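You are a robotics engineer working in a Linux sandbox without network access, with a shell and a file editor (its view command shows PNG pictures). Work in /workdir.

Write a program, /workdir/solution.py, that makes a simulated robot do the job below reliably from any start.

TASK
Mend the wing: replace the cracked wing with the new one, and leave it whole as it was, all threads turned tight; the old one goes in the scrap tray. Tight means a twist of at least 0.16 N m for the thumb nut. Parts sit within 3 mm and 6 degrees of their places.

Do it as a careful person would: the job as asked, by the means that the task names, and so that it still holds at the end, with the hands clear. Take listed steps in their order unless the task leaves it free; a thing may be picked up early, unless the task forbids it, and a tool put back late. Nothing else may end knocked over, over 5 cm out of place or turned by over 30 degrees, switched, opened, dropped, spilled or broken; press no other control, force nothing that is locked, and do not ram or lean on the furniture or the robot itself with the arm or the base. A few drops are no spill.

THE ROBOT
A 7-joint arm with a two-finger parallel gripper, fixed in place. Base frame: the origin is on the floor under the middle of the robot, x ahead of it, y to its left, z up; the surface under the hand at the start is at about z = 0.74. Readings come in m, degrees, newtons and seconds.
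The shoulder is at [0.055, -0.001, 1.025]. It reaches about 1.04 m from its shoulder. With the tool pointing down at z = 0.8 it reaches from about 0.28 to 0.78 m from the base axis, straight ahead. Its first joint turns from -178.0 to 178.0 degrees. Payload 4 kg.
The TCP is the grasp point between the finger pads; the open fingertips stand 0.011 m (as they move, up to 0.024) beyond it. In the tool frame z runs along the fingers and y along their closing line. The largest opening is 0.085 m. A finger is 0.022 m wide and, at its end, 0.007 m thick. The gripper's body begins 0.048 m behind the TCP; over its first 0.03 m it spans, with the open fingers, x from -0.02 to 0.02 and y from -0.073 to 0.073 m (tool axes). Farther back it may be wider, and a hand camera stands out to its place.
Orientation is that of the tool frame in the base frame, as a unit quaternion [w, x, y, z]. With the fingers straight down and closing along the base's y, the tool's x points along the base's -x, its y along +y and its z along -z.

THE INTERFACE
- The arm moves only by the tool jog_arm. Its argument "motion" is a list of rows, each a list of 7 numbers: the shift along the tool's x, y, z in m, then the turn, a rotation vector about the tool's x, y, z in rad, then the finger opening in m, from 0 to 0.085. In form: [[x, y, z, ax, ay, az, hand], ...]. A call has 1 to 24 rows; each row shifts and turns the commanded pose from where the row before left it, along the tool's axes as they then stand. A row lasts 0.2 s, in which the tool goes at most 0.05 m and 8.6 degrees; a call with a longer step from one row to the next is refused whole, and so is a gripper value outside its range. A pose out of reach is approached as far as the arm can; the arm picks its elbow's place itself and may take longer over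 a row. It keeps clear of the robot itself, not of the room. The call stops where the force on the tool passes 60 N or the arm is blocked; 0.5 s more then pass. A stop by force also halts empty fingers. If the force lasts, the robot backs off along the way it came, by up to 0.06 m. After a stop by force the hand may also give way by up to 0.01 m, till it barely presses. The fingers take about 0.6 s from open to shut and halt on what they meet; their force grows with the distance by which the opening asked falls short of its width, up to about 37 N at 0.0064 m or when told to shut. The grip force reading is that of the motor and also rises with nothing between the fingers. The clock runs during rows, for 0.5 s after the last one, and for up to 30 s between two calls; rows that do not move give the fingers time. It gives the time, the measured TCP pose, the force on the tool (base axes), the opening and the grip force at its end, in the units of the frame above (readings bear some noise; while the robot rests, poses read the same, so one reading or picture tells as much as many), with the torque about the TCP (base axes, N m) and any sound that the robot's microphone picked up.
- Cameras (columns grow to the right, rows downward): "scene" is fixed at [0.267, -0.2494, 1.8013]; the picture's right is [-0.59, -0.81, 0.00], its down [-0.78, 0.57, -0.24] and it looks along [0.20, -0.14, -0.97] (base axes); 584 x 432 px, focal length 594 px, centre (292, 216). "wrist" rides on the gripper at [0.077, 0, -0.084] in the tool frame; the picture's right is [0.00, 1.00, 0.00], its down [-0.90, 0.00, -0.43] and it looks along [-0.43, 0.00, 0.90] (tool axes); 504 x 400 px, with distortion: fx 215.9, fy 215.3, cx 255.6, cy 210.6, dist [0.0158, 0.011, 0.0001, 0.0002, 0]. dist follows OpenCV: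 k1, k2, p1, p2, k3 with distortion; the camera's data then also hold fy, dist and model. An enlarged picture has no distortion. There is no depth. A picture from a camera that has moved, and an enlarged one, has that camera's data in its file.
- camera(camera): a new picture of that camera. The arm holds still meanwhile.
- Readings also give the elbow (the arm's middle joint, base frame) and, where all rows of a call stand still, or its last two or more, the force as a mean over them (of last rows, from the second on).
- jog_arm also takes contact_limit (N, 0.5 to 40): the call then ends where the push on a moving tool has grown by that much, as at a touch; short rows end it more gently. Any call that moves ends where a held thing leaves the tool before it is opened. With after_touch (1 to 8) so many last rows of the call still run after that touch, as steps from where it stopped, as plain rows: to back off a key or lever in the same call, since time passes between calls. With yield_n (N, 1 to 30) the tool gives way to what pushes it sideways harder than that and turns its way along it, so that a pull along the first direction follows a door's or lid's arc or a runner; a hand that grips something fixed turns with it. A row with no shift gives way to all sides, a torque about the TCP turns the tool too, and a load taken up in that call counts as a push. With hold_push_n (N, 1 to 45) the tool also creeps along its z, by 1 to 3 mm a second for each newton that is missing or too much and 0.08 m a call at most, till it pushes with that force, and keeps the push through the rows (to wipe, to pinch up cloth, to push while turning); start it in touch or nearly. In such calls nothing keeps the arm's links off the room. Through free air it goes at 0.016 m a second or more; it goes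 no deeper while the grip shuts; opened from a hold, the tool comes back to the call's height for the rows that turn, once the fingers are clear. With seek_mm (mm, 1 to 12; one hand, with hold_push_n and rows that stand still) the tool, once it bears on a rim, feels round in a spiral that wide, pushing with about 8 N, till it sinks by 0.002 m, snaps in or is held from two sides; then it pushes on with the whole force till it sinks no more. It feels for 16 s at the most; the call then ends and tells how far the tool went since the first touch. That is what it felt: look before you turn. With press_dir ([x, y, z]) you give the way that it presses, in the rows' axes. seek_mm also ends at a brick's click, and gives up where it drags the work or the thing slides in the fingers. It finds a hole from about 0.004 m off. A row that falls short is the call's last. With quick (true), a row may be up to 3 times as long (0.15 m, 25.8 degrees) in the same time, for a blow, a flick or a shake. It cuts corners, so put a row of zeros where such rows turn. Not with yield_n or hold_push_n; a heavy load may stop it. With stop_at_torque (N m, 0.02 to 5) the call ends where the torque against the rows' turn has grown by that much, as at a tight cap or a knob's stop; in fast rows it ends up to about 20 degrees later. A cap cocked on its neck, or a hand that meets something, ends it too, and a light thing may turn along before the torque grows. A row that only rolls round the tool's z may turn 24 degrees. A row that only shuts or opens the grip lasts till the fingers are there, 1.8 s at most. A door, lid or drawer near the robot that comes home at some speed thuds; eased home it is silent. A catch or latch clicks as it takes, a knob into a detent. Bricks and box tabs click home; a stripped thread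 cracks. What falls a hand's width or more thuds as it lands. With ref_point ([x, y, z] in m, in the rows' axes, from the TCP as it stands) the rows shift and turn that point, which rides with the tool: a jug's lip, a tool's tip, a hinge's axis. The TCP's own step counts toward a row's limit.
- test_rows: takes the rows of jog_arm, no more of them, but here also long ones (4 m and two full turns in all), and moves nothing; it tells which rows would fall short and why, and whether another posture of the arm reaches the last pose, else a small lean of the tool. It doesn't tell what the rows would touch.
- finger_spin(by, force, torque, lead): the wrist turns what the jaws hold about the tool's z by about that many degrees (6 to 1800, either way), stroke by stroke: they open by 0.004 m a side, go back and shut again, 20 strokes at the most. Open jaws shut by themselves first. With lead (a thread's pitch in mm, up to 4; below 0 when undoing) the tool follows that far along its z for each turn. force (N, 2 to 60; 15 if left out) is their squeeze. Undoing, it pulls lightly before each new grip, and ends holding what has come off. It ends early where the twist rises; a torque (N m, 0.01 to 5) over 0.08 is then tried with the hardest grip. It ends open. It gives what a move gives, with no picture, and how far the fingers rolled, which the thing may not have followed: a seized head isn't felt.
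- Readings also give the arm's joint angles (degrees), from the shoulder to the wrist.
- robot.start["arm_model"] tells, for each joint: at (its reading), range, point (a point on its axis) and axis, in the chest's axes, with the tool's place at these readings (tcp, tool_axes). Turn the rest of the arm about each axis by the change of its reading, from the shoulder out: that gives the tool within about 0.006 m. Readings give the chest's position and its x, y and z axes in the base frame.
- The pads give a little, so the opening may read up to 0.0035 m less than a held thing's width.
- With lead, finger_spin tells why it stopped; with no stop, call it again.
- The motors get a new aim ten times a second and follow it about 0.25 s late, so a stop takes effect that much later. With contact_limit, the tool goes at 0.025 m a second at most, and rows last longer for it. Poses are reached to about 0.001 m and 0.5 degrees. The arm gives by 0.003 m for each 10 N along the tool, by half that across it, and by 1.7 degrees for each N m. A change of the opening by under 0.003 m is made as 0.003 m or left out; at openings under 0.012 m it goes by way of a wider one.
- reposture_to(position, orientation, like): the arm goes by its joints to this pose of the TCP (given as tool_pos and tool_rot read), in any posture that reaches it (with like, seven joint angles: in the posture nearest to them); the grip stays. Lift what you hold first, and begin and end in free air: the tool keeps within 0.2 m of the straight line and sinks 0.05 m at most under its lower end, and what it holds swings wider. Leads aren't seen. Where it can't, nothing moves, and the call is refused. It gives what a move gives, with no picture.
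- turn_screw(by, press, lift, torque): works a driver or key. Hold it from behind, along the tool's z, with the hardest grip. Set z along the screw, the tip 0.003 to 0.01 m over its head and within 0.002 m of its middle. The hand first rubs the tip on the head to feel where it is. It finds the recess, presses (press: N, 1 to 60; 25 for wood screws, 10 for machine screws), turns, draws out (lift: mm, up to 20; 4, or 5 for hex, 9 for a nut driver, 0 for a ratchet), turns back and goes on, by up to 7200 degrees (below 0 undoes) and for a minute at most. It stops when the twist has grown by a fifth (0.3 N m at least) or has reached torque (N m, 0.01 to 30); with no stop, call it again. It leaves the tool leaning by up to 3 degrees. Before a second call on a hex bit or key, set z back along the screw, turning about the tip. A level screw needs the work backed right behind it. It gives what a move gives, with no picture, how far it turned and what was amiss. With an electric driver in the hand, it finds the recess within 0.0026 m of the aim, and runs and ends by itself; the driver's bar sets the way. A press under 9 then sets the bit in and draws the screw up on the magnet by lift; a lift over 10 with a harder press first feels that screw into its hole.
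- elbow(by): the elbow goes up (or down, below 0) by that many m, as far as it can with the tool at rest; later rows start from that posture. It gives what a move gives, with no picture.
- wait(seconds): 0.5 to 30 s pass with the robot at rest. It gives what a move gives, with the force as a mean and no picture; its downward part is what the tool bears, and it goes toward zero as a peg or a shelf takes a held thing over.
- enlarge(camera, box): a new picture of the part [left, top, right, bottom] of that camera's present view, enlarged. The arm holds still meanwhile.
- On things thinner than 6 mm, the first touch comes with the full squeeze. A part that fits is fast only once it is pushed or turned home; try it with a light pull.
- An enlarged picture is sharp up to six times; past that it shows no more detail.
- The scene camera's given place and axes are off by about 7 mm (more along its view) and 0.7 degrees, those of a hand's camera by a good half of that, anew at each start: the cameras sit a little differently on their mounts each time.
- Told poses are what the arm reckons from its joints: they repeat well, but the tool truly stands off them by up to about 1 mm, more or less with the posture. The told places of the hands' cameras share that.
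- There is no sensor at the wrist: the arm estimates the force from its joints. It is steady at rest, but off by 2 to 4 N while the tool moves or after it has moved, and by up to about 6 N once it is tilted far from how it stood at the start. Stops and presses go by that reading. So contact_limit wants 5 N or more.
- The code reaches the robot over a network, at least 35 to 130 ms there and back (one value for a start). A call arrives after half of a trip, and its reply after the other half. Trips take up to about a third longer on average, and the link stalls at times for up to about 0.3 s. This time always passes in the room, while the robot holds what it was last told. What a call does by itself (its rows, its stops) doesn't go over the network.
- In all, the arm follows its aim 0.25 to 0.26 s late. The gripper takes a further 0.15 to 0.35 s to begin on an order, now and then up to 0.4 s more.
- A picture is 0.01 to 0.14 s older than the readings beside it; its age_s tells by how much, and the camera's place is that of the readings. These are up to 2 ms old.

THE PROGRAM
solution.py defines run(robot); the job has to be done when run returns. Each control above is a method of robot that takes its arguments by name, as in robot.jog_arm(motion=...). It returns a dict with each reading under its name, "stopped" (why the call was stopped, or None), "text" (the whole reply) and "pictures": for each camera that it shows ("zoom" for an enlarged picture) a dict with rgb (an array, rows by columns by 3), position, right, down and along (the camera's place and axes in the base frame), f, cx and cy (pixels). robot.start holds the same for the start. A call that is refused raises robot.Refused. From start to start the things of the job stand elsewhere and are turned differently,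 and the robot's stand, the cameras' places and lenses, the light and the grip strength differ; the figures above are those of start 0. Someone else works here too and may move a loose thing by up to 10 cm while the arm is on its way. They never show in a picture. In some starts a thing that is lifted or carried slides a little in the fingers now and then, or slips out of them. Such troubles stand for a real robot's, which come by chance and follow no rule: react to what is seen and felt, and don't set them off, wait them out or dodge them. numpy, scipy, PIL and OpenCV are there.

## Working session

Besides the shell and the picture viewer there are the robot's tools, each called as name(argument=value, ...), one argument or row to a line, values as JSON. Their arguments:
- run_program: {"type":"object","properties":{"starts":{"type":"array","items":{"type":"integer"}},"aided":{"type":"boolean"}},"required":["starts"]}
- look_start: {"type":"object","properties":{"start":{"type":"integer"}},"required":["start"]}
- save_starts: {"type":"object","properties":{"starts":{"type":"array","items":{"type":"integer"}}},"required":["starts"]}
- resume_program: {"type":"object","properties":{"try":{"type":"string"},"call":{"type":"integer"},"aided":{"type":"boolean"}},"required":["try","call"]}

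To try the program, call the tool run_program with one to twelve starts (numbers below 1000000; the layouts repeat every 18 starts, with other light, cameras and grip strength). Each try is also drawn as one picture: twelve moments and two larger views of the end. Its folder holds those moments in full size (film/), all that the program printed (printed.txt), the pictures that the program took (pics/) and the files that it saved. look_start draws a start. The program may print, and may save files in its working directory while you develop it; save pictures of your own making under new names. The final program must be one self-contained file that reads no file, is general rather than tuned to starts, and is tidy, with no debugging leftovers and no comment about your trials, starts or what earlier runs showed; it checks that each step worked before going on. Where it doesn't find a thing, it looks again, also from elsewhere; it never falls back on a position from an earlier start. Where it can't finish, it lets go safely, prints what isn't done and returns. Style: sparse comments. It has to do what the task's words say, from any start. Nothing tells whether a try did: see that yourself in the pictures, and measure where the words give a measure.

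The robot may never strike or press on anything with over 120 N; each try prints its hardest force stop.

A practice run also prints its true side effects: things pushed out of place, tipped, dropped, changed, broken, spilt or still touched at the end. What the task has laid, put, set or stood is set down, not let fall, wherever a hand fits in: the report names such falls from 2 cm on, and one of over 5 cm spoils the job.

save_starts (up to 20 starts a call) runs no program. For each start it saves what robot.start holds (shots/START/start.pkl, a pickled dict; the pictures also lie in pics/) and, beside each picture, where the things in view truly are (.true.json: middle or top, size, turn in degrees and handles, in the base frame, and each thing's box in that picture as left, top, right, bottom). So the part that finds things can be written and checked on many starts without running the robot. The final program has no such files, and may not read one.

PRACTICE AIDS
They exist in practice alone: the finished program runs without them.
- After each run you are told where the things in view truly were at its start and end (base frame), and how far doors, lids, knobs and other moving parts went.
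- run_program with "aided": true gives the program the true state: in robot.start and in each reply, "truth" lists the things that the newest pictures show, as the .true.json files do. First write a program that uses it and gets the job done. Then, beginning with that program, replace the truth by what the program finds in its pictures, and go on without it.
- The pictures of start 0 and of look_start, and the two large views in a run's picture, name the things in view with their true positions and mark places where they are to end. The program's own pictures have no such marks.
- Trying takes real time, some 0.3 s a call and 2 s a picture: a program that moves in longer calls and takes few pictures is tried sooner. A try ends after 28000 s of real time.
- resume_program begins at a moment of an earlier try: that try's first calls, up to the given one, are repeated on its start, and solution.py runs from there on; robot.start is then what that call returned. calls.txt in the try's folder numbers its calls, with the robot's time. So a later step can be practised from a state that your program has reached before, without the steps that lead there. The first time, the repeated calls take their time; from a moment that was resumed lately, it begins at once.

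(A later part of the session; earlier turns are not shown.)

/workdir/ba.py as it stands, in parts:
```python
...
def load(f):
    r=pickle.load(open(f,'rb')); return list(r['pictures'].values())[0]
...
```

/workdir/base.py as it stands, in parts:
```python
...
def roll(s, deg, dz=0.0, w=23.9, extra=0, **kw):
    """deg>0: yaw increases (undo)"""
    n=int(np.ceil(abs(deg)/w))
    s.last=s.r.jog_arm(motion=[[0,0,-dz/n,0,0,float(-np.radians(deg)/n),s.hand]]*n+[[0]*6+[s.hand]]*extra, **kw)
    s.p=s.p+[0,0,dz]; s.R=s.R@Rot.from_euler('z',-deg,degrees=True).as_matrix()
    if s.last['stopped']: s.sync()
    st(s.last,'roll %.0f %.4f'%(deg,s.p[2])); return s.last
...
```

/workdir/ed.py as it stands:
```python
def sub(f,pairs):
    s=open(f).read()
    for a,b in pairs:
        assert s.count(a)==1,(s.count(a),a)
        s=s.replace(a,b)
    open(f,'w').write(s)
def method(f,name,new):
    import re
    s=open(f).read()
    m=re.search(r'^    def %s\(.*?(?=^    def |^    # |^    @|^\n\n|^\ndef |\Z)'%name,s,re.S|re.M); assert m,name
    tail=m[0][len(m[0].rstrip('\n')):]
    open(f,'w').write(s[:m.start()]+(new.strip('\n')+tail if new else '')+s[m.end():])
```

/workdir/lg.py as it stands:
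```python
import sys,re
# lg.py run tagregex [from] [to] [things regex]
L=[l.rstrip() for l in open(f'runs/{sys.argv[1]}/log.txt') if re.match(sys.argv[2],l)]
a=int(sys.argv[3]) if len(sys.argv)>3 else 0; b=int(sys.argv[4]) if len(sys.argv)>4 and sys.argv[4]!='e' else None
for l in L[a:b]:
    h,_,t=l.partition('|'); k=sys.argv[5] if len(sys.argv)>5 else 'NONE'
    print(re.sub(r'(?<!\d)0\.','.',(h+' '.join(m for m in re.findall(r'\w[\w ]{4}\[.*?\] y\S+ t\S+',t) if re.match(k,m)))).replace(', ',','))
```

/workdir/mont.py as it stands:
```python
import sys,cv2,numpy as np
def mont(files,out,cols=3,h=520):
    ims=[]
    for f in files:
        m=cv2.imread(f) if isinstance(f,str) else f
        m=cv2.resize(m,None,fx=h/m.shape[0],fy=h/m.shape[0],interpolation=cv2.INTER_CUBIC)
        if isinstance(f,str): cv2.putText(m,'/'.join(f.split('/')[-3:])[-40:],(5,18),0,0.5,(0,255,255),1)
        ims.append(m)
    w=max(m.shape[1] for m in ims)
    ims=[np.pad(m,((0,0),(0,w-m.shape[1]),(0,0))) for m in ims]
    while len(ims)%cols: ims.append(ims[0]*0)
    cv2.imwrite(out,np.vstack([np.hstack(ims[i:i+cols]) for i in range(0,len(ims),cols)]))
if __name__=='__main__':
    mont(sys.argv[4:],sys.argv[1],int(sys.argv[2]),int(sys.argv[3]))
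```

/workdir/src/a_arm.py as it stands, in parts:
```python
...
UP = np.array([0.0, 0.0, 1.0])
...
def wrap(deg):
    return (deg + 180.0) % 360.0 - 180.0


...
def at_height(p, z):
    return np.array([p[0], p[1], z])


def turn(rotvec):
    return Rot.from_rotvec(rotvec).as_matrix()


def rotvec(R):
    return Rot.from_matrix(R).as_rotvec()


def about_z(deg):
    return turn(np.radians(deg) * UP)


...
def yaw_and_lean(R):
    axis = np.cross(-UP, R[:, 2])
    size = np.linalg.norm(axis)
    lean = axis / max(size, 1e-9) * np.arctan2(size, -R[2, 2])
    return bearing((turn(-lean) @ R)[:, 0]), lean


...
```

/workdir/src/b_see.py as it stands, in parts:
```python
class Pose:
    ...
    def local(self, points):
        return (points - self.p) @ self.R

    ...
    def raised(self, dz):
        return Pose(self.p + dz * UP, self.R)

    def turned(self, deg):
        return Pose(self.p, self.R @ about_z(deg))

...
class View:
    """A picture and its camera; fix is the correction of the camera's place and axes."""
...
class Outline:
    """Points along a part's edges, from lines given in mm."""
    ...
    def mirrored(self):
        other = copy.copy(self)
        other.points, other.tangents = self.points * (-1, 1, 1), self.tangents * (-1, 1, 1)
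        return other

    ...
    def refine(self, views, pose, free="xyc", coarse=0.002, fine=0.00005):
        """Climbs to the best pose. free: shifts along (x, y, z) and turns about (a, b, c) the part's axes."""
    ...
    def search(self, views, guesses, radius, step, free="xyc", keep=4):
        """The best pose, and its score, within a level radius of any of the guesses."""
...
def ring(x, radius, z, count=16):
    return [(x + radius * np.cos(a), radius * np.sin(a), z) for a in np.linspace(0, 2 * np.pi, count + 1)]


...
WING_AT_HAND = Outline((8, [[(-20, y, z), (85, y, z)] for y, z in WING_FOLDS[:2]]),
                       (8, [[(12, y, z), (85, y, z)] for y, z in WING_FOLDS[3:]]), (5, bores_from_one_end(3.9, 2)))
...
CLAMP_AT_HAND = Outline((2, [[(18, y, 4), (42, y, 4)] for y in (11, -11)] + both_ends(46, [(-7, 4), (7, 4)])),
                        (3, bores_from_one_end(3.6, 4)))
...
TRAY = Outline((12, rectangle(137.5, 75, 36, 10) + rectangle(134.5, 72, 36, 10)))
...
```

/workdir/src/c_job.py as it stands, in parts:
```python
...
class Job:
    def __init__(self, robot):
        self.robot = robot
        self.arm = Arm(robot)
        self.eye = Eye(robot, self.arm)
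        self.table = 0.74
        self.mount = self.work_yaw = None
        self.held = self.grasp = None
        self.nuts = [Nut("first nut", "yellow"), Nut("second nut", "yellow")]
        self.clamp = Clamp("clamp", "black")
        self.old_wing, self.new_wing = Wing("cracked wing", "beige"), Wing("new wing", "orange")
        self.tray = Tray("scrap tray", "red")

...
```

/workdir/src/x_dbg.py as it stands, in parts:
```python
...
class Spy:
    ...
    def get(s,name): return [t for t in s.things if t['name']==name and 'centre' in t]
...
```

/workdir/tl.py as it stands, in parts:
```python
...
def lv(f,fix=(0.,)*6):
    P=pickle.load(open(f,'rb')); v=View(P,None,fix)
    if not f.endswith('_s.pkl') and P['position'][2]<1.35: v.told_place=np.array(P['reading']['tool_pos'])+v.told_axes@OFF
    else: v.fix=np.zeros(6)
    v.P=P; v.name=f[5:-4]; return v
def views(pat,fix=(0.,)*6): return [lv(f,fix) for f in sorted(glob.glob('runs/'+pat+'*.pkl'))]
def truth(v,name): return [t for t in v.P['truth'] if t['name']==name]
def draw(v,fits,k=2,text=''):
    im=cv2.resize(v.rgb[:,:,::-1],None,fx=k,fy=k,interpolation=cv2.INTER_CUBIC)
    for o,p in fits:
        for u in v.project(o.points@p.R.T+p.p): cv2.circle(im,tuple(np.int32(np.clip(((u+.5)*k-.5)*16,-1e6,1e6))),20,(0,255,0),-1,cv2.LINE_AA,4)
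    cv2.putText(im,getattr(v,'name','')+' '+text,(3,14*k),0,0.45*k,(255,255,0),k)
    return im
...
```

```bash
cd /workdir && cat >> tl.py <<'E'
def state(run): return pickle.load(open(sorted(glob.glob(f'runs/{run}/state*'))[0],'rb'))
E
python3 - <<'E'
exec(open('tl.py').read())
import re
ims=[]
for r in sorted(glob.glob('runs/019_*')):
    r=r[5:]; st=state(r)
    v=views(r+'/*scrap_old_wing_w',np.array(st['fix']))[0]
    t=(truth(v,'scrap')+truth(v,'scrap tray'))[0]; c=t.get('centre',t.get('top'))
    P=Pose(at_height(c,st['table']),about_z(t['yaw']))
    p0,s0=TRAY.refine([v],P,coarse=0.001)
    p,s=TRAY.search([v],[P.turned(y) for y in range(-40,41,4)],0.12,0.005)
    print(r,'true %.2f'%s0,P.local(p0.p),'search %.2f'%s,P.local(p.p))
    ims.append(draw(v,[(TRAY,p)],1))
mont(ims[:8],'v/a.png',4,330)
from collections import defaultdict
D=defaultdict(list)
for f in glob.glob('runs/01[79]_*/log.txt'):
    st=[]
    for l in open(f):
        if l[:2]=='> ': st.append(l.split(None,2)[1:])
        elif l[:2] in('< ','! '):
            n=st.pop()
            if n[0]=='at_hand' and l[0]=='<': D[st[-1][0],n[1].split(',')[0][1:].replace('first ','').replace('second ','')].append(float(re.search(r'\),(\S+)\)',l)[1]))
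for k,v in D.items(): print(k,len(v),np.sort(v)[:8].round(2),np.median(v))
E
```

```text
019_start18 true 0.41 [0.0003 0.0004 0.    ] search 0.41 [0.0003 0.0005 0.    ]
019_start19 true 0.50 [-0.002   0.0014  0.    ] search 0.49 [-0.0019  0.0043  0.    ]
019_start20 true 0.45 [ 0.0004 -0.0001  0.    ] search 0.45 [ 0.0005 -0.0006  0.    ]
019_start21 true 0.43 [0.0005 0.0012 0.    ] search 0.46 [0.0007 0.0134 0.    ]
019_start22 true 0.48 [ 0.0019 -0.001   0.    ] search 0.48 [ 0.0019 -0.001   0.    ]
019_start23 true 0.45 [-0.0011 -0.0003  0.    ] search 0.45 [-0.0011 -0.0002  0.    ]
019_start24 true 0.40 [-0.0002 -0.0016  0.    ] search 0.40 [-0.0002 -0.0016  0.    ]
019_start27 true 0.47 [ 0.0014 -0.0002  0.    ] search 0.47 [ 0.0014 -0.0003  0.    ]
019_start28 true 0.44 [-0.0011 -0.0009  0.    ] search 0.44 [-0.0012 -0.001   0.    ]
019_start30 true 0.41 [-0.0008 -0.0002  0.    ] search 0.41 [-0.0008 -0.0002  0.    ]
019_start31 true 0.48 [0.0014 0.0005 0.    ] search 0.48 [0.0013 0.0009 0.    ]
019_start35 true 0.44 [-0.0007 -0.0021  0.    ] search 0.44 [-0.0007 -0.0021  0.    ]
('nut_height', '..') 416 [0.17 0.18 0.18 0.19 0.19 0.2  0.21 0.21] 0.33435000000000004
('pick', 'nut') 71 [0.04 0.04 0.29 0.3  0.31 0.31 0.32 0.32] 0.3716
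('pick', 'clamp') 36 [0.4  0.42 0.43 0.43 0.43 0.43 0.44 0.44] 0.4773
('pick', 'cracked wing') 20 [0.18 0.23 0.23 0.24 0.24 0.24 0.24 0.24] 0.25445
('pick', 'new wing') 26 [0.05 0.56 0.58 0.58 0.59 0.59 0.6  0.6 ] 0.63985
('measure_grasp', 'new wing') 37 [0.27 0.33 0.58 0.6  0.6  0.61 0.61 0.61] 0.6361
('measure_grasp', 'clamp') 34 [0.62 0.64 0.65 0.65 0.67 0.67 0.67 0.67] 0.6968000000000001
('measure_grasp', 'nut') 83 [0.25 0.26 0.26 0.26 0.26 0.26 0.26 0.26] 0.3045
('measure_grasp', 'cracked wing') 3 [0.4  0.43 0.5 ] 0.427
```

View /workdir/v/a.png

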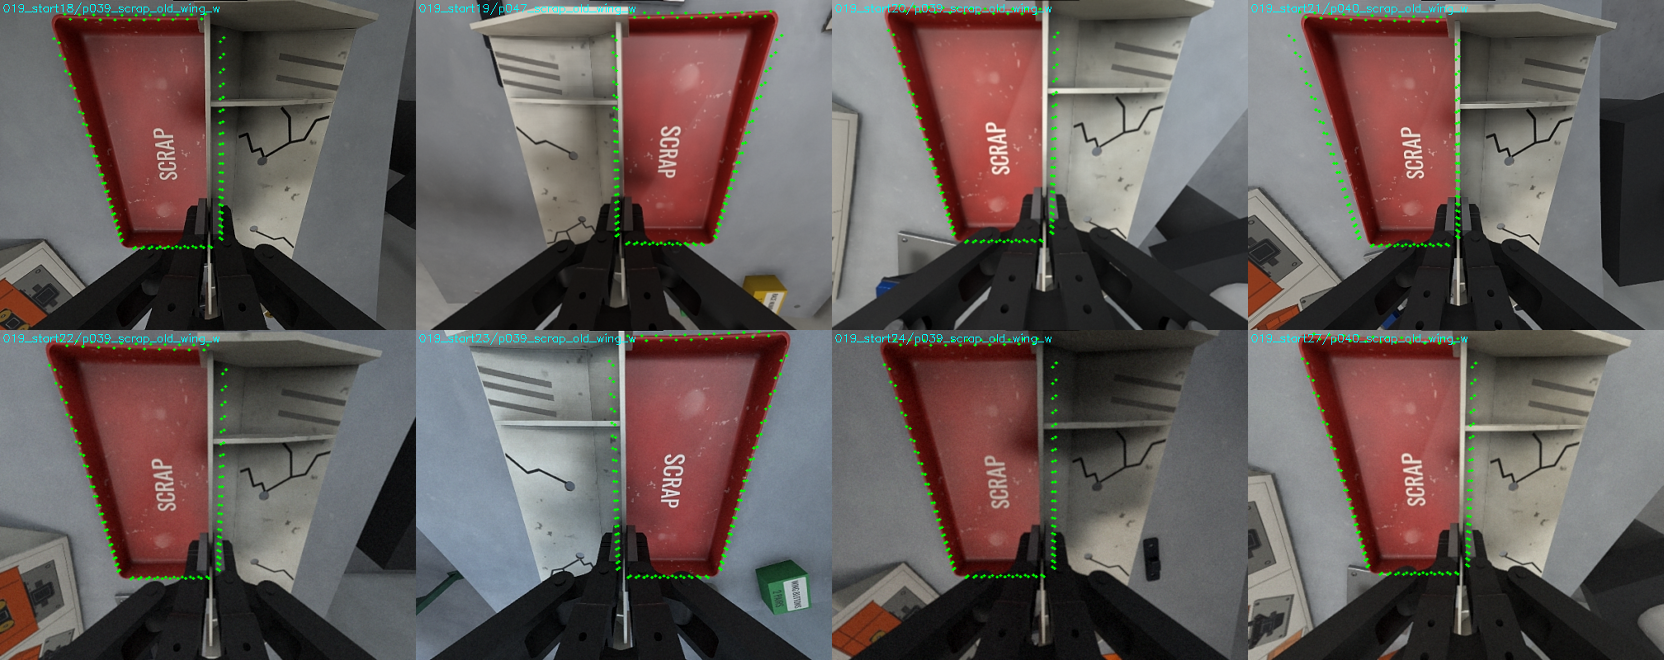

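```bash
cd /workdir && for f in runs/01[79]_*; do echo -n "$f: "; awk '/^>  over_studs/{o=1;n=0} /^<  lower/{if(o)s=s" "$3} /^[<!]  over_studs/{o=0;s=s" |"} END{print s}' $f/log.txt; done; grep -l -E '^<  at_hand.*,0\.(2[67]|3[23])' runs/01[79]_*/log.txt | head -0; python3 - <<'E'
import glob,re
for f in glob.glob('runs/01[79]_*/log.txt'):
    L=open(f).readlines()
    for i,l in enumerate(L):
        if l.startswith('>  at_hand (new wing') and 'measure_grasp' in L[i-1] and float(re.search(r'\),(\S+)\)',L[i+2])[1])<0.5:
            print(f)
            for k in L[i-6:i+9]:
                h,_,t=k.partition('|'); print('  ',h.strip()[:150],re.findall(r'new w.*? t\d+',t))
E
```

```text
runs/017_start11:  0.0003 | -0.0001 | -0.0018 | -0.0021 |
runs/017_start16:  -0.0005 | 0.0000 | -0.0011 | -0.0011 |
runs/017_start4: 
runs/017_start6:  | -0.0002 | -0.0001 | -0.0016 |
runs/017_start7:  0.0020 | -0.0006 | -0.0020 | -0.0009 |
runs/017_start8:  0.0016 | 0.0002 | -0.0015 | -0.0009 |
runs/019_start18:  -0.0003 | -0.0002 | -0.0014 | -0.0014 |
runs/019_start19:  0.0001 | -0.0002 | -0.0005 | -0.0018 |
runs/019_start20:  0.0017 | -0.0001 | -0.0018 | -0.0022 |
runs/019_start21:  -0.0007 | -0.0003 | -0.0016 | -0.0020 |
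runs/019_start22:  -0.0001 | 0.0003 | -0.0012 | -0.0006 |
runs/019_start23:  -0.0007 | -0.0003 | -0.0005 | -0.0018 |
runs/019_start24:  0.0008 | 0.0005 | -0.0009 | -0.0011 |
runs/019_start27:  -0.0003 | -0.0004 | -0.0020 | -0.0017 |
runs/019_start28:  -0.0001 | 0.0015 | -0.0011 | -0.0006 |
runs/019_start30:  0.0008 | 0.0000 | -0.0012 | -0.0017 |
runs/019_start31:  -0.0001 | -0.0004 | 0.0034 0.0028 0.0034 0.0037 -0.0016 | 0.0029 -0.0022 |
runs/019_start35:  0.0048 0.0018 | 0.0001 | -0.0010 | -0.0012 |
runs/019_start35/log.txt
   <  at_hand (P([0.5479, 0.4073, 0.8325] y-45.3 t0.4),0.6588) ['new w[0.549, 0.407, 0.85] y-45.0 t1']
   <  measure_grasp None P([0.0015, -0.0387, 0.0383] y-179.6 t178.0) world P([0.5479, 0.4073, 0.8325] y-45.3 t0.4) ['new w[0.549, 0.407, 0.85] y-45.0 t1']
   over_studs 581.8 [0.5769, 0.4343, 0.869] y135.6 l2.0 F [-1.3, -0.5, -0.3] Mz -0.06 w 0.0024 37.7 J40,62,-0,35,2,84,95 ['new w[0.55, 0.407, 0.849] y-44.0 t2']
   >  lower (0.8102) []
   lower 585.0 [0.5772, 0.4345, 0.8495] y135.6 l1.9 F [-0.5, -0.8, 4.2] Mz -0.04 w 0.0024 38.1 J40,63,-1,37,2,82,95 ['new w[0.55, 0.407, 0.83] y-44.0 t2']
   >  measure_grasp (z) []
   >  at_hand (new wing,..,0.0000,z) []
   PIC p053_at_hand_z []
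   <  at_hand (P([0.5486, 0.4067, 0.8136] y-44.8 t0.1),0.3325) ['new w[0.55, 0.407, 0.83] y-44.0 t2']
   <  measure_grasp None P([0.0015, -0.0387, 0.0371] y-179.6 t178.0) world P([0.5486, 0.4067, 0.8136] y-44.8 t0.1) ['new w[0.55, 0.407, 0.83] y-44.0 t2']
   lower 586.6 [0.578, 0.4354, 0.8489] y135.6 l1.8 F [-1.1, -0.7, 9.9] Mz -0.06 w 0.0029 38.2 J40,64,-1,37,2,82,95 ['new w[0.55, 0.408, 0.83] y-44.0 t4']
   >  measure_grasp (z) []
   >  at_hand (new wing,..,0.0000,z) []
   PIC p054_at_hand_z []
   <  at_hand (P([0.5492, 0.4078, 0.815] y-44.8 t0.5),0.2708) ['new w[0.55, 0.408, 0.83] y-44.0 t4']
runs/019_start35/log.txt
   >  at_hand (new wing,..,0.0000,z) []
   PIC p053_at_hand_z []
   <  at_hand (P([0.5486, 0.4067, 0.8136] y-44.8 t0.1),0.3325) ['new w[0.55, 0.407, 0.83] y-44.0 t2']
   <  measure_grasp None P([0.0015, -0.0387, 0.0371] y-179.6 t178.0) world P([0.5486, 0.4067, 0.8136] y-44.8 t0.1) ['new w[0.55, 0.407, 0.83] y-44.0 t2']
   lower 586.6 [0.578, 0.4354, 0.8489] y135.6 l1.8 F [-1.1, -0.7, 9.9] Mz -0.06 w 0.0029 38.2 J40,64,-1,37,2,82,95 ['new w[0.55, 0.408, 0.83] y-44.0 t4']
   >  measure_grasp (z) []
   >  at_hand (new wing,..,0.0000,z) []
   PIC p054_at_hand_z []
   <  at_hand (P([0.5492, 0.4078, 0.815] y-44.8 t0.5),0.2708) ['new w[0.55, 0.408, 0.83] y-44.0 t4']
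   <  measure_grasp None P([0.0015, -0.0388, 0.0351] y-179.6 t178.0) world P([0.5492, 0.4078, 0.815] y-44.8 t0.5) ['new w[0.55, 0.408, 0.83] y-44.0 t4']
   <  lower 0.0048 ['new w[0.55, 0.408, 0.83] y-44.0 t4']
   over_studs 588.6 [0.577, 0.4347, 0.8581] y135.6 l2.0 F [-0.7, 0.4, -0.8] Mz -0.15 w 0.0024 37.6 J40,63,-1,37,2,82,95 ['new w[0.549, 0.407, 0.838] y-44.0 t2']
   over_studs 590.0 [0.5772, 0.4347, 0.8662] y135.6 l2.1 F [-1.2, -0.7, -1.3] Mz -0.06 w 0.0024 38.1 J40,63,-1,34,2,84,95 ['new w[0.55, 0.407, 0.846] y-44.0 t2']
   >  measure_grasp () []
   >  at_hand (new wing,..,0.0020,xyzabc) []
```

```bash
cd /workdir && python3 lg.py 019_start31 . 0 e thumb | awk '/^>  over_studs/{n++} n==3' | grep -v -e PIC -e '^>' -e '<  measure' | head -36 | sed 's/thumb\[[^]]*,\.747\][^t]*t0//' | cut -c1-170; echo;  python3 lg.py 019_start35 . 0 e new | awk '/^>  over_studs/{n++} n==1' | grep -v -e PIC -e '^>' -e '<  measure' | head -22 | cut -c1-170
```

```text
over_studs 642.3 [.393,-.3943,.8902] y-135.5 l.2 F [1.1,-.5,.6] Mz -.05 w .0235 39.0 J-43,36,11,86,-7,59,-80    thumb[.393,-.393,.872] y-24.0 t2
over_studs 644.4 [.4902,-.5361,.8897] y-105.7 l.4 F [.4,.0,.9] Mz -.07 w .0235 39.3 J-50,62,5,32,-4,86,-53    thumb[.49,-.535,.871] y6.0 t2
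over_studs 645.5 [.4896,-.5363,.8676] y-105.7 l.4 F [1.0,-.5,1.4] Mz -.17 w .0235 39.0 J-50,63,5,34,-4,83,-53    thumb[.49,-.535,.849] y6.0 t2
<  at_hand (P([.4897,-.5354,.8407] y24.9 t.0),.2942)   thumb[.49,-.535,.849] y6.0 t2
over_studs 647.0 [.4897,-.5374,.859] y-105.7 l.4 F [1.9,-.4,1.8] Mz -.21 w .0235 38.4 J-50,63,5,35,-4,82,-53    thumb[.49,-.537,.841] y6.0 t2
<  at_hand (P([.4899,-.5365,.832] y24.9 t.0),.2967)   thumb[.49,-.537,.841] y6.0 t2
lower 649.2 [.4901,-.5372,.853] y-105.7 l.4 F [.6,.3,2.2] Mz .09 w .0235 38.8 J-50,64,5,35,-4,81,-53 stopped in row 7: the force on the tool changed by as much as was ask
<  at_hand (P([.4903,-.5363,.8261] y24.9 t.0),.3097)   thumb[.49,-.537,.835] y5.0 t1
lower 650.8 [.4901,-.5371,.8529] y-105.7 l.4 F [.3,.3,2.1] Mz .04 w .0235 39.1 J-50,64,6,36,-5,81,-53 stopped in row 4: the force on the tool changed by as much as was as
<  at_hand (P([.4903,-.5362,.826] y24.9 t.0),.3045)   thumb[.49,-.536,.835] y5.0 t1
<  lower .0034   thumb[.49,-.536,.835] y5.0 t1
over_studs 652.0 [.4907,-.5376,.8585] y-105.7 l.4 F [.8,1.1,.4] Mz .03 w .0235 38.8 J-50,63,6,35,-5,82,-53    thumb[.49,-.537,.84] y5.0 t1
over_studs 653.2 [.4905,-.5376,.8583] y-105.2 l.4 F [1.1,.7,.7] Mz .0 w .0235 38.7 J-50,63,5,35,-4,82,-52    thumb[.49,-.537,.84] y5.0 t1
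<  at_hand (P([.4906,-.5368,.8316] y25.4 t.0),.3011)   thumb[.49,-.537,.84] y5.0 t1
over_studs 654.5 [.4904,-.5374,.8585] y-105.2 l.4 F [.1,.2,1.4] Mz .02 w .0235 38.9 J-50,63,5,35,-4,82,-52    thumb[.49,-.537,.84] y5.0 t1
over_studs 655.7 [.4904,-.5376,.8586] y-105.2 l.4 F [.1,-.4,1.1] Mz .01 w .0235 39.0 J-50,63,6,35,-4,82,-52    thumb[.49,-.537,.841] y5.0 t1
over_studs 656.9 [.4899,-.537,.8592] y-105.7 l.4 F [1.3,-.7,.4] Mz -.07 w .0235 38.5 J-50,63,6,35,-5,82,-53    thumb[.49,-.536,.841] y5.0 t1
lower 658.8 [.4899,-.5371,.8528] y-105.7 l.4 F [1.4,.2,1.0] Mz -.06 w .0235 38.7 J-50,64,6,36,-5,81,-53 stopped in row 7: the force on the tool changed by as much as was 
<  at_hand (P([.49,-.5363,.8261] y24.9 t.0),.3131)   thumb[.49,-.536,.835] y5.0 t1
lower 660.3 [.4902,-.5371,.8521] y-105.7 l.4 F [1.6,.2,.4] Mz -.08 w .0235 38.7 J-50,64,6,36,-5,81,-53 stopped in row 4: the force on the tool changed by as much as was a
<  at_hand (P([.4903,-.5363,.8254] y24.9 t.0),.3177)   thumb[.49,-.536,.834] y5.0 t1
<  lower .0028   thumb[.49,-.536,.834] y5.0 t1
over_studs 661.6 [.4906,-.5374,.8595] y-105.7 l.4 F [1.4,.0,-.1] Mz -.13 w .0235 38.9 J-50,63,6,35,-5,82,-53    thumb[.491,-.537,.841] y5.0 t1
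over_studs 662.8 [.4911,-.5363,.8592] y-105.2 l.4 F [.6,-1.2,.1] Mz -.08 w .0235 38.8 J-50,63,6,35,-5,82,-52    thumb[.491,-.536,.841] y5.0 t1
<  at_hand (P([.4911,-.5356,.8326] y25.4 t.1),.3035)   thumb[.491,-.536,.841] y5.0 t1
lower 664.8 [.4909,-.5364,.8528] y-105.2 l.5 F [.6,.7,1.6] Mz -.17 w .0235 39.0 J-50,64,6,35,-5,81,-52 stopped in row 6: the force on the tool changed by as much as was a
<  at_hand (P([.4909,-.5357,.8262] y25.4 t.1),.3178)   thumb[.491,-.536,.835] y5.0 t1
lower 666.3 [.4907,-.5365,.8526] y-105.2 l.4 F [.5,.6,1.8] Mz -.15 w .0235 38.8 J-50,64,6,36,-5,81,-52 stopped in row 4: the force on the tool changed by as much as was a
<  at_hand (P([.4907,-.5358,.826] y25.4 t.1),.3108)   thumb[.491,-.536,.835] y5.0 t1
<  lower .0034   thumb[.491,-.536,.835] y5.0 t1
over_studs 667.6 [.4905,-.5365,.8581] y-105.2 l.4 F [.6,-.6,1.1] Mz -.19 w .0235 39.0 J-50,63,6,35,-5,82,-52    thumb[.491,-.536,.84] y5.0 t1
over_studs 668.8 [.4895,-.5382,.8581] y-105.2 l.4 F [.9,-.4,2.0] Mz -.06 w .0235 38.8 J-50,63,6,35,-5,82,-52    thumb[.49,-.537,.84] y5.0 t1
<  at_hand (P([.4895,-.5376,.8316] y25.4 t.1),.2958)   thumb[.49,-.537,.84] y5.0 t1
over_studs 670.1 [.4886,-.5376,.8581] y-105.2 l.4 F [1.7,-.4,2.1] Mz -.26 w .0235 39.4 J-50,63,6,35,-5,82,-52    thumb[.489,-.537,.84] y5.0 t1
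over_studs 671.3 [.4892,-.5382,.8588] y-105.2 l.4 F [1.9,-.4,1.9] Mz .01 w .0235 38.7 J-50,63,6,35,-5,82,-52    thumb[.489,-.537,.841] y5.0 t1
over_studs 672.4 [.4895,-.5371,.8587] y-105.7 l.4 F [1.8,-.5,1.5] Mz -.35 w .0235 39.0 J-50,63,6,35,-5,82,-53    thumb[.49,-.536,.841] y5.0 t1

over_studs 573.5 [.239,.5167,.8902] y-146.2 l.2 F [-1.0,-1.0,-1.8] Mz -.05 w .0024 38.0 J59,42,-22,78,16,63,131   new w[.26,.485,.869] y34.0 t0
over_studs 576.5 [.577,.4335,.8905] y135.0 l.2 F [-1.1,-1.2,-1.5] Mz -.07 w .0024 38.3 J40,59,-1,38,1,83,95   new w[.549,.407,.869] y-45.0 t0
over_studs 577.7 [.5764,.4342,.8824] y135.1 l.2 F [-1.6,-1.8,-1.3] Mz -.14 w .0024 38.4 J40,60,-1,39,1,82,95   new w[.549,.407,.861] y-45.0 t0
<  at_hand (P([.5482,.4077,.8439] y-45.2 t1.8),.6485)  new w[.549,.407,.861] y-45.0 t0
over_studs 580.0 [.5766,.4346,.8698] y135.1 l1.6 F [-1.5,-1.3,-1.2] Mz -.09 w .0024 37.7 J40,62,-1,36,1,83,94   new w[.549,.407,.849] y-45.0 t1
<  at_hand (P([.5479,.4073,.8325] y-45.3 t.4),.6588)  new w[.549,.407,.85] y-45.0 t1
over_studs 581.8 [.5769,.4343,.869] y135.6 l2.0 F [-1.3,-.5,-.3] Mz -.06 w .0024 37.7 J40,62,-0,35,2,84,95   new w[.55,.407,.849] y-44.0 t2
lower 585.0 [.5772,.4345,.8495] y135.6 l1.9 F [-.5,-.8,4.2] Mz -.04 w .0024 38.1 J40,63,-1,37,2,82,95   new w[.55,.407,.83] y-44.0 t2
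<  at_hand (P([.5486,.4067,.8136] y-44.8 t.1),.3325)  new w[.55,.407,.83] y-44.0 t2
lower 586.6 [.578,.4354,.8489] y135.6 l1.8 F [-1.1,-.7,9.9] Mz -.06 w .0029 38.2 J40,64,-1,37,2,82,95   new w[.55,.408,.83] y-44.0 t4
<  at_hand (P([.5492,.4078,.815] y-44.8 t.5),.2708)  new w[.55,.408,.83] y-44.0 t4
<  lower .0048  new w[.55,.408,.83] y-44.0 t4
over_studs 588.6 [.577,.4347,.8581] y135.6 l2.0 F [-.7,.4,-.8] Mz -.15 w .0024 37.6 J40,63,-1,37,2,82,95   new w[.549,.407,.838] y-44.0 t2
over_studs 590.0 [.5772,.4347,.8662] y135.6 l2.1 F [-1.2,-.7,-1.3] Mz -.06 w .0024 38.1 J40,63,-1,34,2,84,95   new w[.55,.407,.846] y-44.0 t2
<  at_hand (P([.5483,.4067,.8291] y-44.8 t.8),.6560)  new w[.55,.407,.846] y-44.0 t2
over_studs 591.8 [.577,.4338,.8701] y135.1 l1.9 F [-1.0,-1.2,-1.0] Mz -.03 w .0024 37.9 J40,62,-1,36,2,84,94   new w[.549,.407,.85] y-45.0 t2
over_studs 593.0 [.5766,.4348,.8705] y135.1 l1.9 F [-1.7,-1.5,-.8] Mz .03 w .0024 38.0 J40,62,-1,36,2,84,94   new w[.549,.407,.85] y-45.0 t2
over_studs 594.2 [.5764,.4346,.8697] y135.1 l1.9 F [-1.4,-1.5,-.4] Mz .04 w .0024 38.1 J40,62,-1,36,2,84,94   new w[.549,.407,.849] y-45.0 t2
over_studs 595.5 [.5768,.434,.8694] y135.6 l1.3 F [-.6,-1.2,-1.3] Mz -.05 w .0024 38.0 J40,62,-1,37,2,82,95   new w[.549,.407,.849] y-44.0 t1
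over_studs 596.7 [.5763,.434,.8698] y135.1 l1.9 F [.4,-1.3,-.4] Mz -.03 w .0024 37.9 J40,62,-1,36,2,83,94   new w[.549,.407,.85] y-45.0 t2
lower 600.2 [.577,.4337,.8495] y135.1 l1.6 F [-1.6,.0,1.2] Mz -.02 w .0024 38.0 J40,63,-1,38,2,81,94 stopped in row 14: the force on the tool changed by as much as was as
<  lower .0018  new w[.549,.407,.83] y-45.0 t2Traceback (most recent call last):
  File "/workdir/lg.py", line 7, in <module>
    print(re.sub(r'(?<!\d)0\.','.',(h+' '.join(m for m in re.findall(r'\w[\w ]{4}\[.*?\] y\S+ t\S+',t) if re.match(k,m)))).replace(', ',','))
    ~~~~~^^^^^^^^^^^^^^^^^^^^^^^^^^^^^^^^^^^^^^^^^^^^^^^^^^^^^^^^^^^^^^^^^^^^^^^^^^^^^^^^^^^^^^^^^^^^^^^^^^^^^^^^^^^^^^^^^^^^^^^^^^^^^^^^^^^^
BrokenPipeError: [Errno 32] Broken pipe
```

```bash
cd /workdir && python3 - <<'E'
exec(open('tl.py').read())
import re
np.set_printoptions(precision=1,floatmode='fixed',sign=' ')
for r in sorted(glob.glob('runs/01[79]_*')):
    r=r[5:]; st=state(r); M=Pose(st['poses'][0][0],np.array(st['poses'][0][1]))
    L=open(f'runs/{r}/log.txt').readlines()
    l=[l for l in L if l.startswith('<  calibrate')][0]
    N=np.array([eval(x) for x in re.findall(r'thumb(\[.*?\])',l)]); c=np.vstack([N,[eval(re.search(r'wing (\[.*?\])',l)[1])]]).mean(0)
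    e=-M.local(at_height(c,0.74))*1000
    # gripped nut: true minus told, while carried over the studs
    out=[]; stack=[]
    for l in L:
        if l[:2]=='> ': stack.append(l.split(None,2)[1:])
        elif l[:2] in('< ','! '):
            n=stack.pop()
            if n[0]=='at_hand' and l[0]=='<' and stack[-1][0] in('pick','measure_grasp'):
                p=np.array(eval(re.search(r'\[.*?\]',l)[0])); q=M.local(p)
                if abs(q[1])<0.005:
                    if 'nut' in n[1]:
                        T=np.array([eval(x) for x in re.findall(r'thumb(\[.*?\])',l)]); t=T[np.linalg.norm(T-p,axis=1).argmin()]-0.007*UP
                        out.append((stack[-1][0],(q-[np.sign(q[0])*.032,0,0.0825])*1000,(q-M.local(t))*1000))
                    elif 'clamp' in n[1] and stack[-1][0]=='pick': cl=q[:2]*1000
    pk=[o for o in out if o[0]=='pick']; mg=[o[2] for o in out if o[0]!='pick']
    print(r[4:],'side',int(np.sign(wrap(st['work_yaw']-M.yaw-90))),'mount err',e,'yaw %.1f'%((M.yaw+22.5)%45-22.5),'| seen-mount',pk[0][1][:2],pk[1][1][:2],cl,'| held seen-true',np.mean(mg,0) if mg else '')
E
```

```text
start11 side 1 mount err [-0.4  0.8  0.3] yaw 0.0 | seen-mount [ 0.1 -0.3] [ 0.1  0.3] [ 0.3 -0.1] | held seen-true [ 1.1  1.0 -1.3]
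start16 side 1 mount err [-0.0  0.1 -0.2] yaw 0.0 | seen-mount [-0.7 -0.3] [-0.1  0.2] [ 0.4 -0.3] | held seen-true [ 0.7  0.7 -1.1]
start4 side 1 mount err [-0.1  0.1  0.3] yaw -0.1 | seen-mount [-0.7 -0.3] [-0.2  0.1] [ 0.5 -0.3] | held seen-true 
start6 side 1 mount err [ 0.2 -0.4  0.4] yaw -0.2 | seen-mount [ 0.0 -0.4] [ 0.1  0.1] [ 0.3 -0.5] | held seen-true [ 1.2  0.0 -1.3]
start7 side 1 mount err [ 0.2 -0.1  0.3] yaw -0.1 | seen-mount [-0.2 -0.2] [-0.7 -0.0] [ 0.5 -0.3] | held seen-true [ 1.0  0.2 -1.1]
start8 side 1 mount err [ 0.1 -0.1  0.4] yaw 0.0 | seen-mount [-0.3 -0.2] [-0.1  0.3] [ 0.3  0.4] | held seen-true [ 0.8  0.7 -0.6]
start18 side 1 mount err [ 0.6 -0.2  0.1] yaw -0.2 | seen-mount [-0.0 -0.1] [-0.1 -0.3] [-0.2 -0.1] | held seen-true [ 1.2  0.5 -1.2]
start19 side 1 mount err [-0.3  0.2  0.2] yaw -0.1 | seen-mount [-0.1  0.0] [-0.2 -0.6] [ 0.0 -0.5] | held seen-true [ 0.4  0.6 -1.2]
start20 side 1 mount err [ 0.4 -0.2  0.1] yaw -0.1 | seen-mount [-0.1  0.2] [-0.3  0.2] [ 0.2  0.0] | held seen-true [ 1.0  0.4 -1.5]
start21 side 1 mount err [-0.4 -0.0  0.2] yaw -0.1 | seen-mount [-0.3 -0.5] [-0.2 -0.3] [-0.4  0.2] | held seen-true [ 0.6  0.7 -1.4]
start22 side 1 mount err [ 0.1  0.2  0.3] yaw -0.0 | seen-mount [-0.0  0.3] [-0.2 -0.3] [ 0.6  0.3] | held seen-true [ 0.1  0.6 -0.4]
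start23 side -1 mount err [ 0.0 -0.4  0.9] yaw 0.1 | seen-mount [ 0.1  0.7] [-0.1 -0.1] [-0.1 -0.1] | held seen-true [-0.5 -0.3 -0.1]
start24 side 1 mount err [ 0.2  0.3  0.2] yaw -0.0 | seen-mount [ 0.4  0.1] [-0.3  0.3] [ 0.5  0.1] | held seen-true [ 0.3  0.5 -0.5]
start27 side 1 mount err [ 0.1  0.1 -0.0] yaw -0.1 | seen-mount [ 0.2 -0.4] [-0.4 -0.4] [ 0.1  0.4] | held seen-true [ 0.7  0.9 -1.9]
start28 side 1 mount err [-0.9 -0.6  0.6] yaw -0.0 | seen-mount [-0.1 -0.3] [-0.3 -0.5] [ 0.5  0.0] | held seen-true [ 0.0 -0.5 -0.2]
start30 side 1 mount err [-0.3 -0.1  0.4] yaw -0.1 | seen-mount [-0.1 -0.3] [-0.2 -0.6] [ 0.1 -0.3] | held seen-true [ 0.5  0.1 -0.7]
start31 side -1 mount err [ 0.7  0.7  0.1] yaw 0.1 | seen-mount [ 0.2  0.0] [-0.1 -0.1] [-0.1 -0.1] | held seen-true [-0.2 -0.0 -1.7]
start35 side -1 mount err [ 0.2 -0.1  0.2] yaw -0.0 | seen-mount [-0.2 -0.0] [-0.3 -0.2] [ 0.1  0.4] | held seen-true [-0.4 -0.1 -0.8]
```

```bash
cd /workdir && cat > v/t.py <<'E'
exec(open('tl.py').read())
import re
np.set_printoptions(precision=2,floatmode='fixed',sign=' ')
data={'nut':[],'new wing':[],'clamp':[]}
for r in sorted(glob.glob('runs/01[79]_*')):
    r=r[5:]; st=state(r); M=Pose(st['poses'][0][0],np.array(st['poses'][0][1])); fix=np.array(st['fix'])
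    L=open(f'runs/{r}/log.txt').readlines()
    l=[l for l in L if l.startswith('<  calibrate')][0]
    N=np.array([eval(x) for x in re.findall(r'thumb(\[.*?\])',l)]); c=np.vstack([N,[eval(re.search(r'wing (\[.*?\])',l)[1])]]).mean(0)
    e=M.p-at_height(c,0.74)
    for i,l in enumerate(L):
        if l.startswith('>  at_hand') and L[i-1].startswith('>  measure_grasp ()'):
            k=[k for k in data if k in l][0]; o=L[i+2]
            v=lv(f'runs/{r}/'+L[i+1].split()[1]+'.pkl',fix)
            p=np.array(eval(re.search(r'\[.*?\]',o)[0])); y=float(re.search(r'\] y(\S+)',o)[1])
            T=np.array([eval(x) for x in re.findall({'nut':'thumb','new wing':'new w','clamp':'wing '}[k]+r'(\[.*?\])',o)]); t=T[np.linalg.norm(T-p,axis=1).argmin()]
            t=t-about_z(y)@{'nut':(0,0,.007),'new wing':(0,.001,.019),'clamp':(0,0,.008)}[k]+e
            R=Rot.from_quat(np.roll(v.P['reading']['tool_rot'],-1)).as_matrix()
            data[k].append((v,Pose(p,turn(yaw_and_lean(R)[1])@about_z(y)),t,R))
for hole,rad in ((3.2,11.5),(3.2,11.35),(3.2,11.25),(3.1,11.35)):
    O=Outline((9,[ring(0,hole,14,32),ring(0,rad,14,97)]),rough=0.0003); E=[]
    for v,p,t,R in data['nut'][::2]:
        q,s=O.search([v],[p.raised(dz) for dz in np.arange(-.004,.006,.001)],0.003,0.001,'xyz',2); E.append([*((q.p-t)@R*1000),s])
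    print(hole,rad,np.mean(E,0),np.std(E,0))
for k,O,frees in (('new wing',WING_AT_HAND,('xyzabc','xyzbc','xyzc')),('clamp',CLAMP_AT_HAND,('xyzbc','xyzc'))):
  for free in frees:
    E=[]
    for v,p,t,R in data[k]:
        o=O if p.R[:,0]@R[:,0]>0 else O.mirrored()
        q,s=o.search([v],[p.raised(dz) for dz in np.arange(-.003,.004,.001)],0.002,0.001,free,2); d=(q.p-t)*1000; E.append([d@R[:,0],d@p.R[:,1],d[2],*np.degrees(rotvec(p.R.T@q.R))[:2]*(1,np.sign(p.R[:,0]@R[:,0])),s])
    print(k,free,np.mean(E,0),np.std(E,0))
E
python3 v/t.py
```

```text
3.2 11.5 [-0.55 -0.07  1.26  0.32] [ 1.07  0.70  0.54  0.06]
3.2 11.35 [ 0.39 -0.07  0.11  0.33] [ 1.07  0.70  0.56  0.05]
3.2 11.25 [ 1.05 -0.07 -0.69  0.33] [ 1.07  0.71  0.52  0.05]
3.1 11.35 [ 0.54 -0.08 -0.07  0.32] [ 1.04  0.70  0.57  0.06]
new wing xyzabc [ 0.45  0.08  0.12  0.36  0.02  0.63] [ 0.81  0.85  0.83  0.87  0.65  0.02]
new wing xyzbc [ 0.22 -0.06 -0.29 -0.00  0.30  0.63] [ 0.85  0.77  0.50  0.00  0.28  0.02]
new wing xyzc [ 0.27 -0.03 -0.17  0.00  0.00  0.62] [ 0.83  0.77  0.46  0.00  0.00  0.02]
clamp xyzbc [ 0.07 -0.02 -0.99  0.00  0.80  0.69] [ 0.91  0.72  0.55  0.00  0.27  0.03]
clamp xyzc [ 0.66 -0.00 -0.01 -0.00  0.00  0.68] [ 0.90  0.72  0.45  0.00  0.00  0.03]
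```

```bash
cd /workdir && python3 - <<'E'
from ed import *
sub('tl.py',[("v.told_axes@OFF","v.told_axes@off_of(f.rsplit('/',1)[0])"),("def lv(","""import functools
@functools.cache
def off_of(d):
    o=[]
    for f in sorted(glob.glob(d+'/p*_[wz].pkl'))[:30]:
        P=pickle.load(open(f,'rb')); o.append((np.array(P['position'])-P['reading']['tool_pos'])@View(P).told_axes)
    return np.median(o,0)
def lv(""")])
E
python3 v/t.py
```

```text
3.2 11.5 [-0.77  0.06  1.27  0.32] [ 1.52  1.03  0.57  0.06]
3.2 11.35 [ 0.16  0.06  0.15  0.33] [ 1.54  1.03  0.54  0.05]
3.2 11.25 [ 0.83  0.06 -0.66  0.33] [ 1.52  1.03  0.58  0.05]
3.1 11.35 [ 0.32  0.06 -0.06  0.32] [ 1.55  1.03  0.55  0.06]
new wing xyzabc [ 0.42  0.10  0.30  0.58 -0.13  0.63] [ 1.45  1.19  0.70  0.68  0.54  0.02]
new wing xyzbc [ 0.09 -0.09 -0.29  0.00  0.26  0.63] [ 1.43  1.13  0.52  0.00  0.23  0.02]
new wing xyzc [ 0.14 -0.07 -0.18  0.00  0.00  0.62] [ 1.43  1.14  0.46  0.00  0.00  0.02]
clamp xyzbc [-0.13  0.09 -1.05  0.00  0.84  0.69] [ 1.50  1.11  0.46  0.00  0.19  0.03]
clamp xyzc [ 0.49  0.10 -0.02 -0.00  0.00  0.68] [ 1.49  1.12  0.45  0.00  0.00  0.03]
```

```bash
cd /workdir && ls runs/019_start18/pics | head -4; python3 - <<'E'
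exec(open('tl.py').read())
import json
for r in sorted(glob.glob('runs/01[79]_*'))[:9]:
    f=sorted(glob.glob(r+'/pics/*wrist.json'))[0]; J=json.load(open(f))
    n=int(r.split('start')[1]); s=pickle.load(open(f'shots/{n%18}/start.pkl','rb')); P=s['pictures']['wrist']
    print(r,off_of(r)*1000,(np.array(P['position'])-s['tool_pos'])@View(P).told_axes*1000,OFF*1000,np.array(state(r[5:])['fix'])*1000)
E
```

```text
000_scene.json
000_scene.png
000_wrist.json
000_wrist.png
runs/017_start11 [  -1.034   -32.3586 -109.7497] [   0.0292  -33.9397 -110.324 ] [   0.      -33.024  -109.7747] [ -3.3845  -1.1423   2.327   -0.8828 -11.985    5.1182]
runs/017_start16 [   0.7032  -32.3868 -109.4366] [  -0.6603  -32.9459 -109.5617] [   0.      -33.024  -109.7747] [ 1.6821  1.357   7.3537 -2.8414  3.376  -4.4476]
runs/017_start4 [   0.8037  -32.7975 -109.7193] [  -1.0068  -33.2294 -110.0525] [   0.      -33.024  -109.7747] [ 1.7545  1.3696 -0.0204  7.9157 -0.8553  0.7149]
runs/017_start6 [  -0.4991  -33.5142 -110.0047] [   0.681   -32.4596 -109.3578] [   0.      -33.024  -109.7747] [-2.648   0.1041  2.4938  8.6198 -7.4146  1.0399]
runs/017_start7 [  -0.1689  -32.2418 -109.3558] [  -0.1516  -33.6211 -110.286 ] [   0.      -33.024  -109.7747] [ 0.4969 -1.9822 -0.4322  1.8609 -1.2125  1.5596]
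runs/017_start8 [   0.6777  -33.0266 -109.6208] [  -0.5194  -32.8017 -109.5357] [   0.      -33.024  -109.7747] [-0.4827 -0.1476 10.6139  6.95   -1.4661 -0.4036]
runs/019_start18 [  -0.8854  -32.337  -109.5448] [  -0.6286  -33.4183 -109.5378] [   0.      -33.024  -109.7747] [ 0.7233 -2.5846  0.5493 -0.0239 -3.0888  5.8424]
runs/019_start19 [   1.0498  -33.2905 -109.7862] [   0.1047  -33.6906 -110.0465] [   0.      -33.024  -109.7747] [ 4.2979 -4.3295 -4.8961 -3.3725 -4.1748  2.2044]
runs/019_start20 [  -0.3694  -33.7301 -110.1682] [  -0.0035  -33.9425 -109.9566] [   0.      -33.024  -109.7747] [-1.65    3.0417 -2.6584 -5.4202  0.1168 -0.7304]
```

```bash
cd /workdir && python3 - <<'E'
from ed import *
s=open('tl.py').read(); a=s.index('    o=[]'); b=s.index('def lv(')
open('tl.py','w').write(s[:a]+'''    import json
    J=json.load(open(d+'/pics/000_wrist.json')); J['rgb']=None; n=int(d.split('start')[1])
    return (np.array(J['position'])-pickle.load(open(f'/workdir/shots/{n%18}/start.pkl','rb'))['tool_pos'])@View(J).told_axes
'''+s[b:])
E
python3 v/t.py
```

```text
3.2 11.5 [-1.66 -0.62  4.25  0.08] [ 2.57  2.30  1.78  0.15]
3.2 11.35 [-1.44 -0.63  3.98  0.08] [ 2.65  2.30  2.22  0.15]
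3.2 11.25 [-1.28 -0.63  3.79  0.08] [ 2.73  2.30  2.55  0.15]
3.1 11.35 [-1.40 -0.62  3.93  0.08] [ 2.67  2.30  2.30  0.15]
new wing xyzabc [-0.51 -0.08 -1.77  0.07  0.05  0.19] [ 1.96  1.64  1.86  1.14  0.92  0.28]
new wing xyzbc [-0.61 -0.05 -1.90  0.00  0.09  0.19] [ 1.90  1.73  1.35  0.01  1.05  0.27]
new wing xyzc [-0.66  0.00 -2.00  0.00 -0.00  0.19] [ 2.00  1.81  1.68  0.00  0.00  0.27]
clamp xyzbc [-0.77  0.08 -2.49 -0.00  0.60  0.21] [ 1.62  1.56  2.51  0.02  1.42  0.31]
clamp xyzc [-0.59  0.18 -2.39 -0.00  0.00  0.20] [ 1.80  1.47  2.46  0.00  0.00  0.31]
```

```bash
cd /workdir && python3 - <<'E'
from ed import *
s=open('tl.py').read(); a=s.index("    return (np.array(J['position'])"); b=s.index('def lv(')
open('tl.py','w').write(s[:a]+'''    P=pickle.load(open(sorted(glob.glob(d+'/p*_[wz].pkl'))[0],'rb'))
    return OFF+(np.array(P['position'])-P['reading']['tool_pos']-View(P).told_axes@OFF)@View(J).told_axes
'''+s[b:])
E
python3 v/t.py
```

```text
3.2 11.5 [-0.56  0.03  1.36  0.32] [ 0.56  0.50  0.69  0.06]
3.2 11.35 [ 0.38  0.02  0.21  0.33] [ 0.55  0.50  0.65  0.05]
3.2 11.25 [ 1.04  0.02 -0.60  0.33] [ 0.57  0.50  0.64  0.05]
3.1 11.35 [ 0.54  0.02  0.01  0.32] [ 0.55  0.50  0.66  0.06]
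new wing xyzabc [ 0.51  0.27  0.23  0.54 -0.11  0.63] [ 0.56  0.66  0.68  0.63  0.50  0.02]
new wing xyzbc [ 0.21  0.09 -0.32  0.00  0.27  0.63] [ 0.47  0.66  0.54  0.00  0.29  0.02]
new wing xyzc [ 0.25  0.12 -0.21  0.00  0.00  0.62] [ 0.47  0.67  0.51  0.00  0.00  0.02]
clamp xyzbc [ 0.04  0.04 -1.07  0.00  0.81  0.69] [ 0.41  0.45  0.54  0.00  0.22  0.03]
clamp xyzc [ 0.64  0.04 -0.07 -0.00  0.00  0.68] [ 0.40  0.44  0.55  0.00  0.00  0.03]
```

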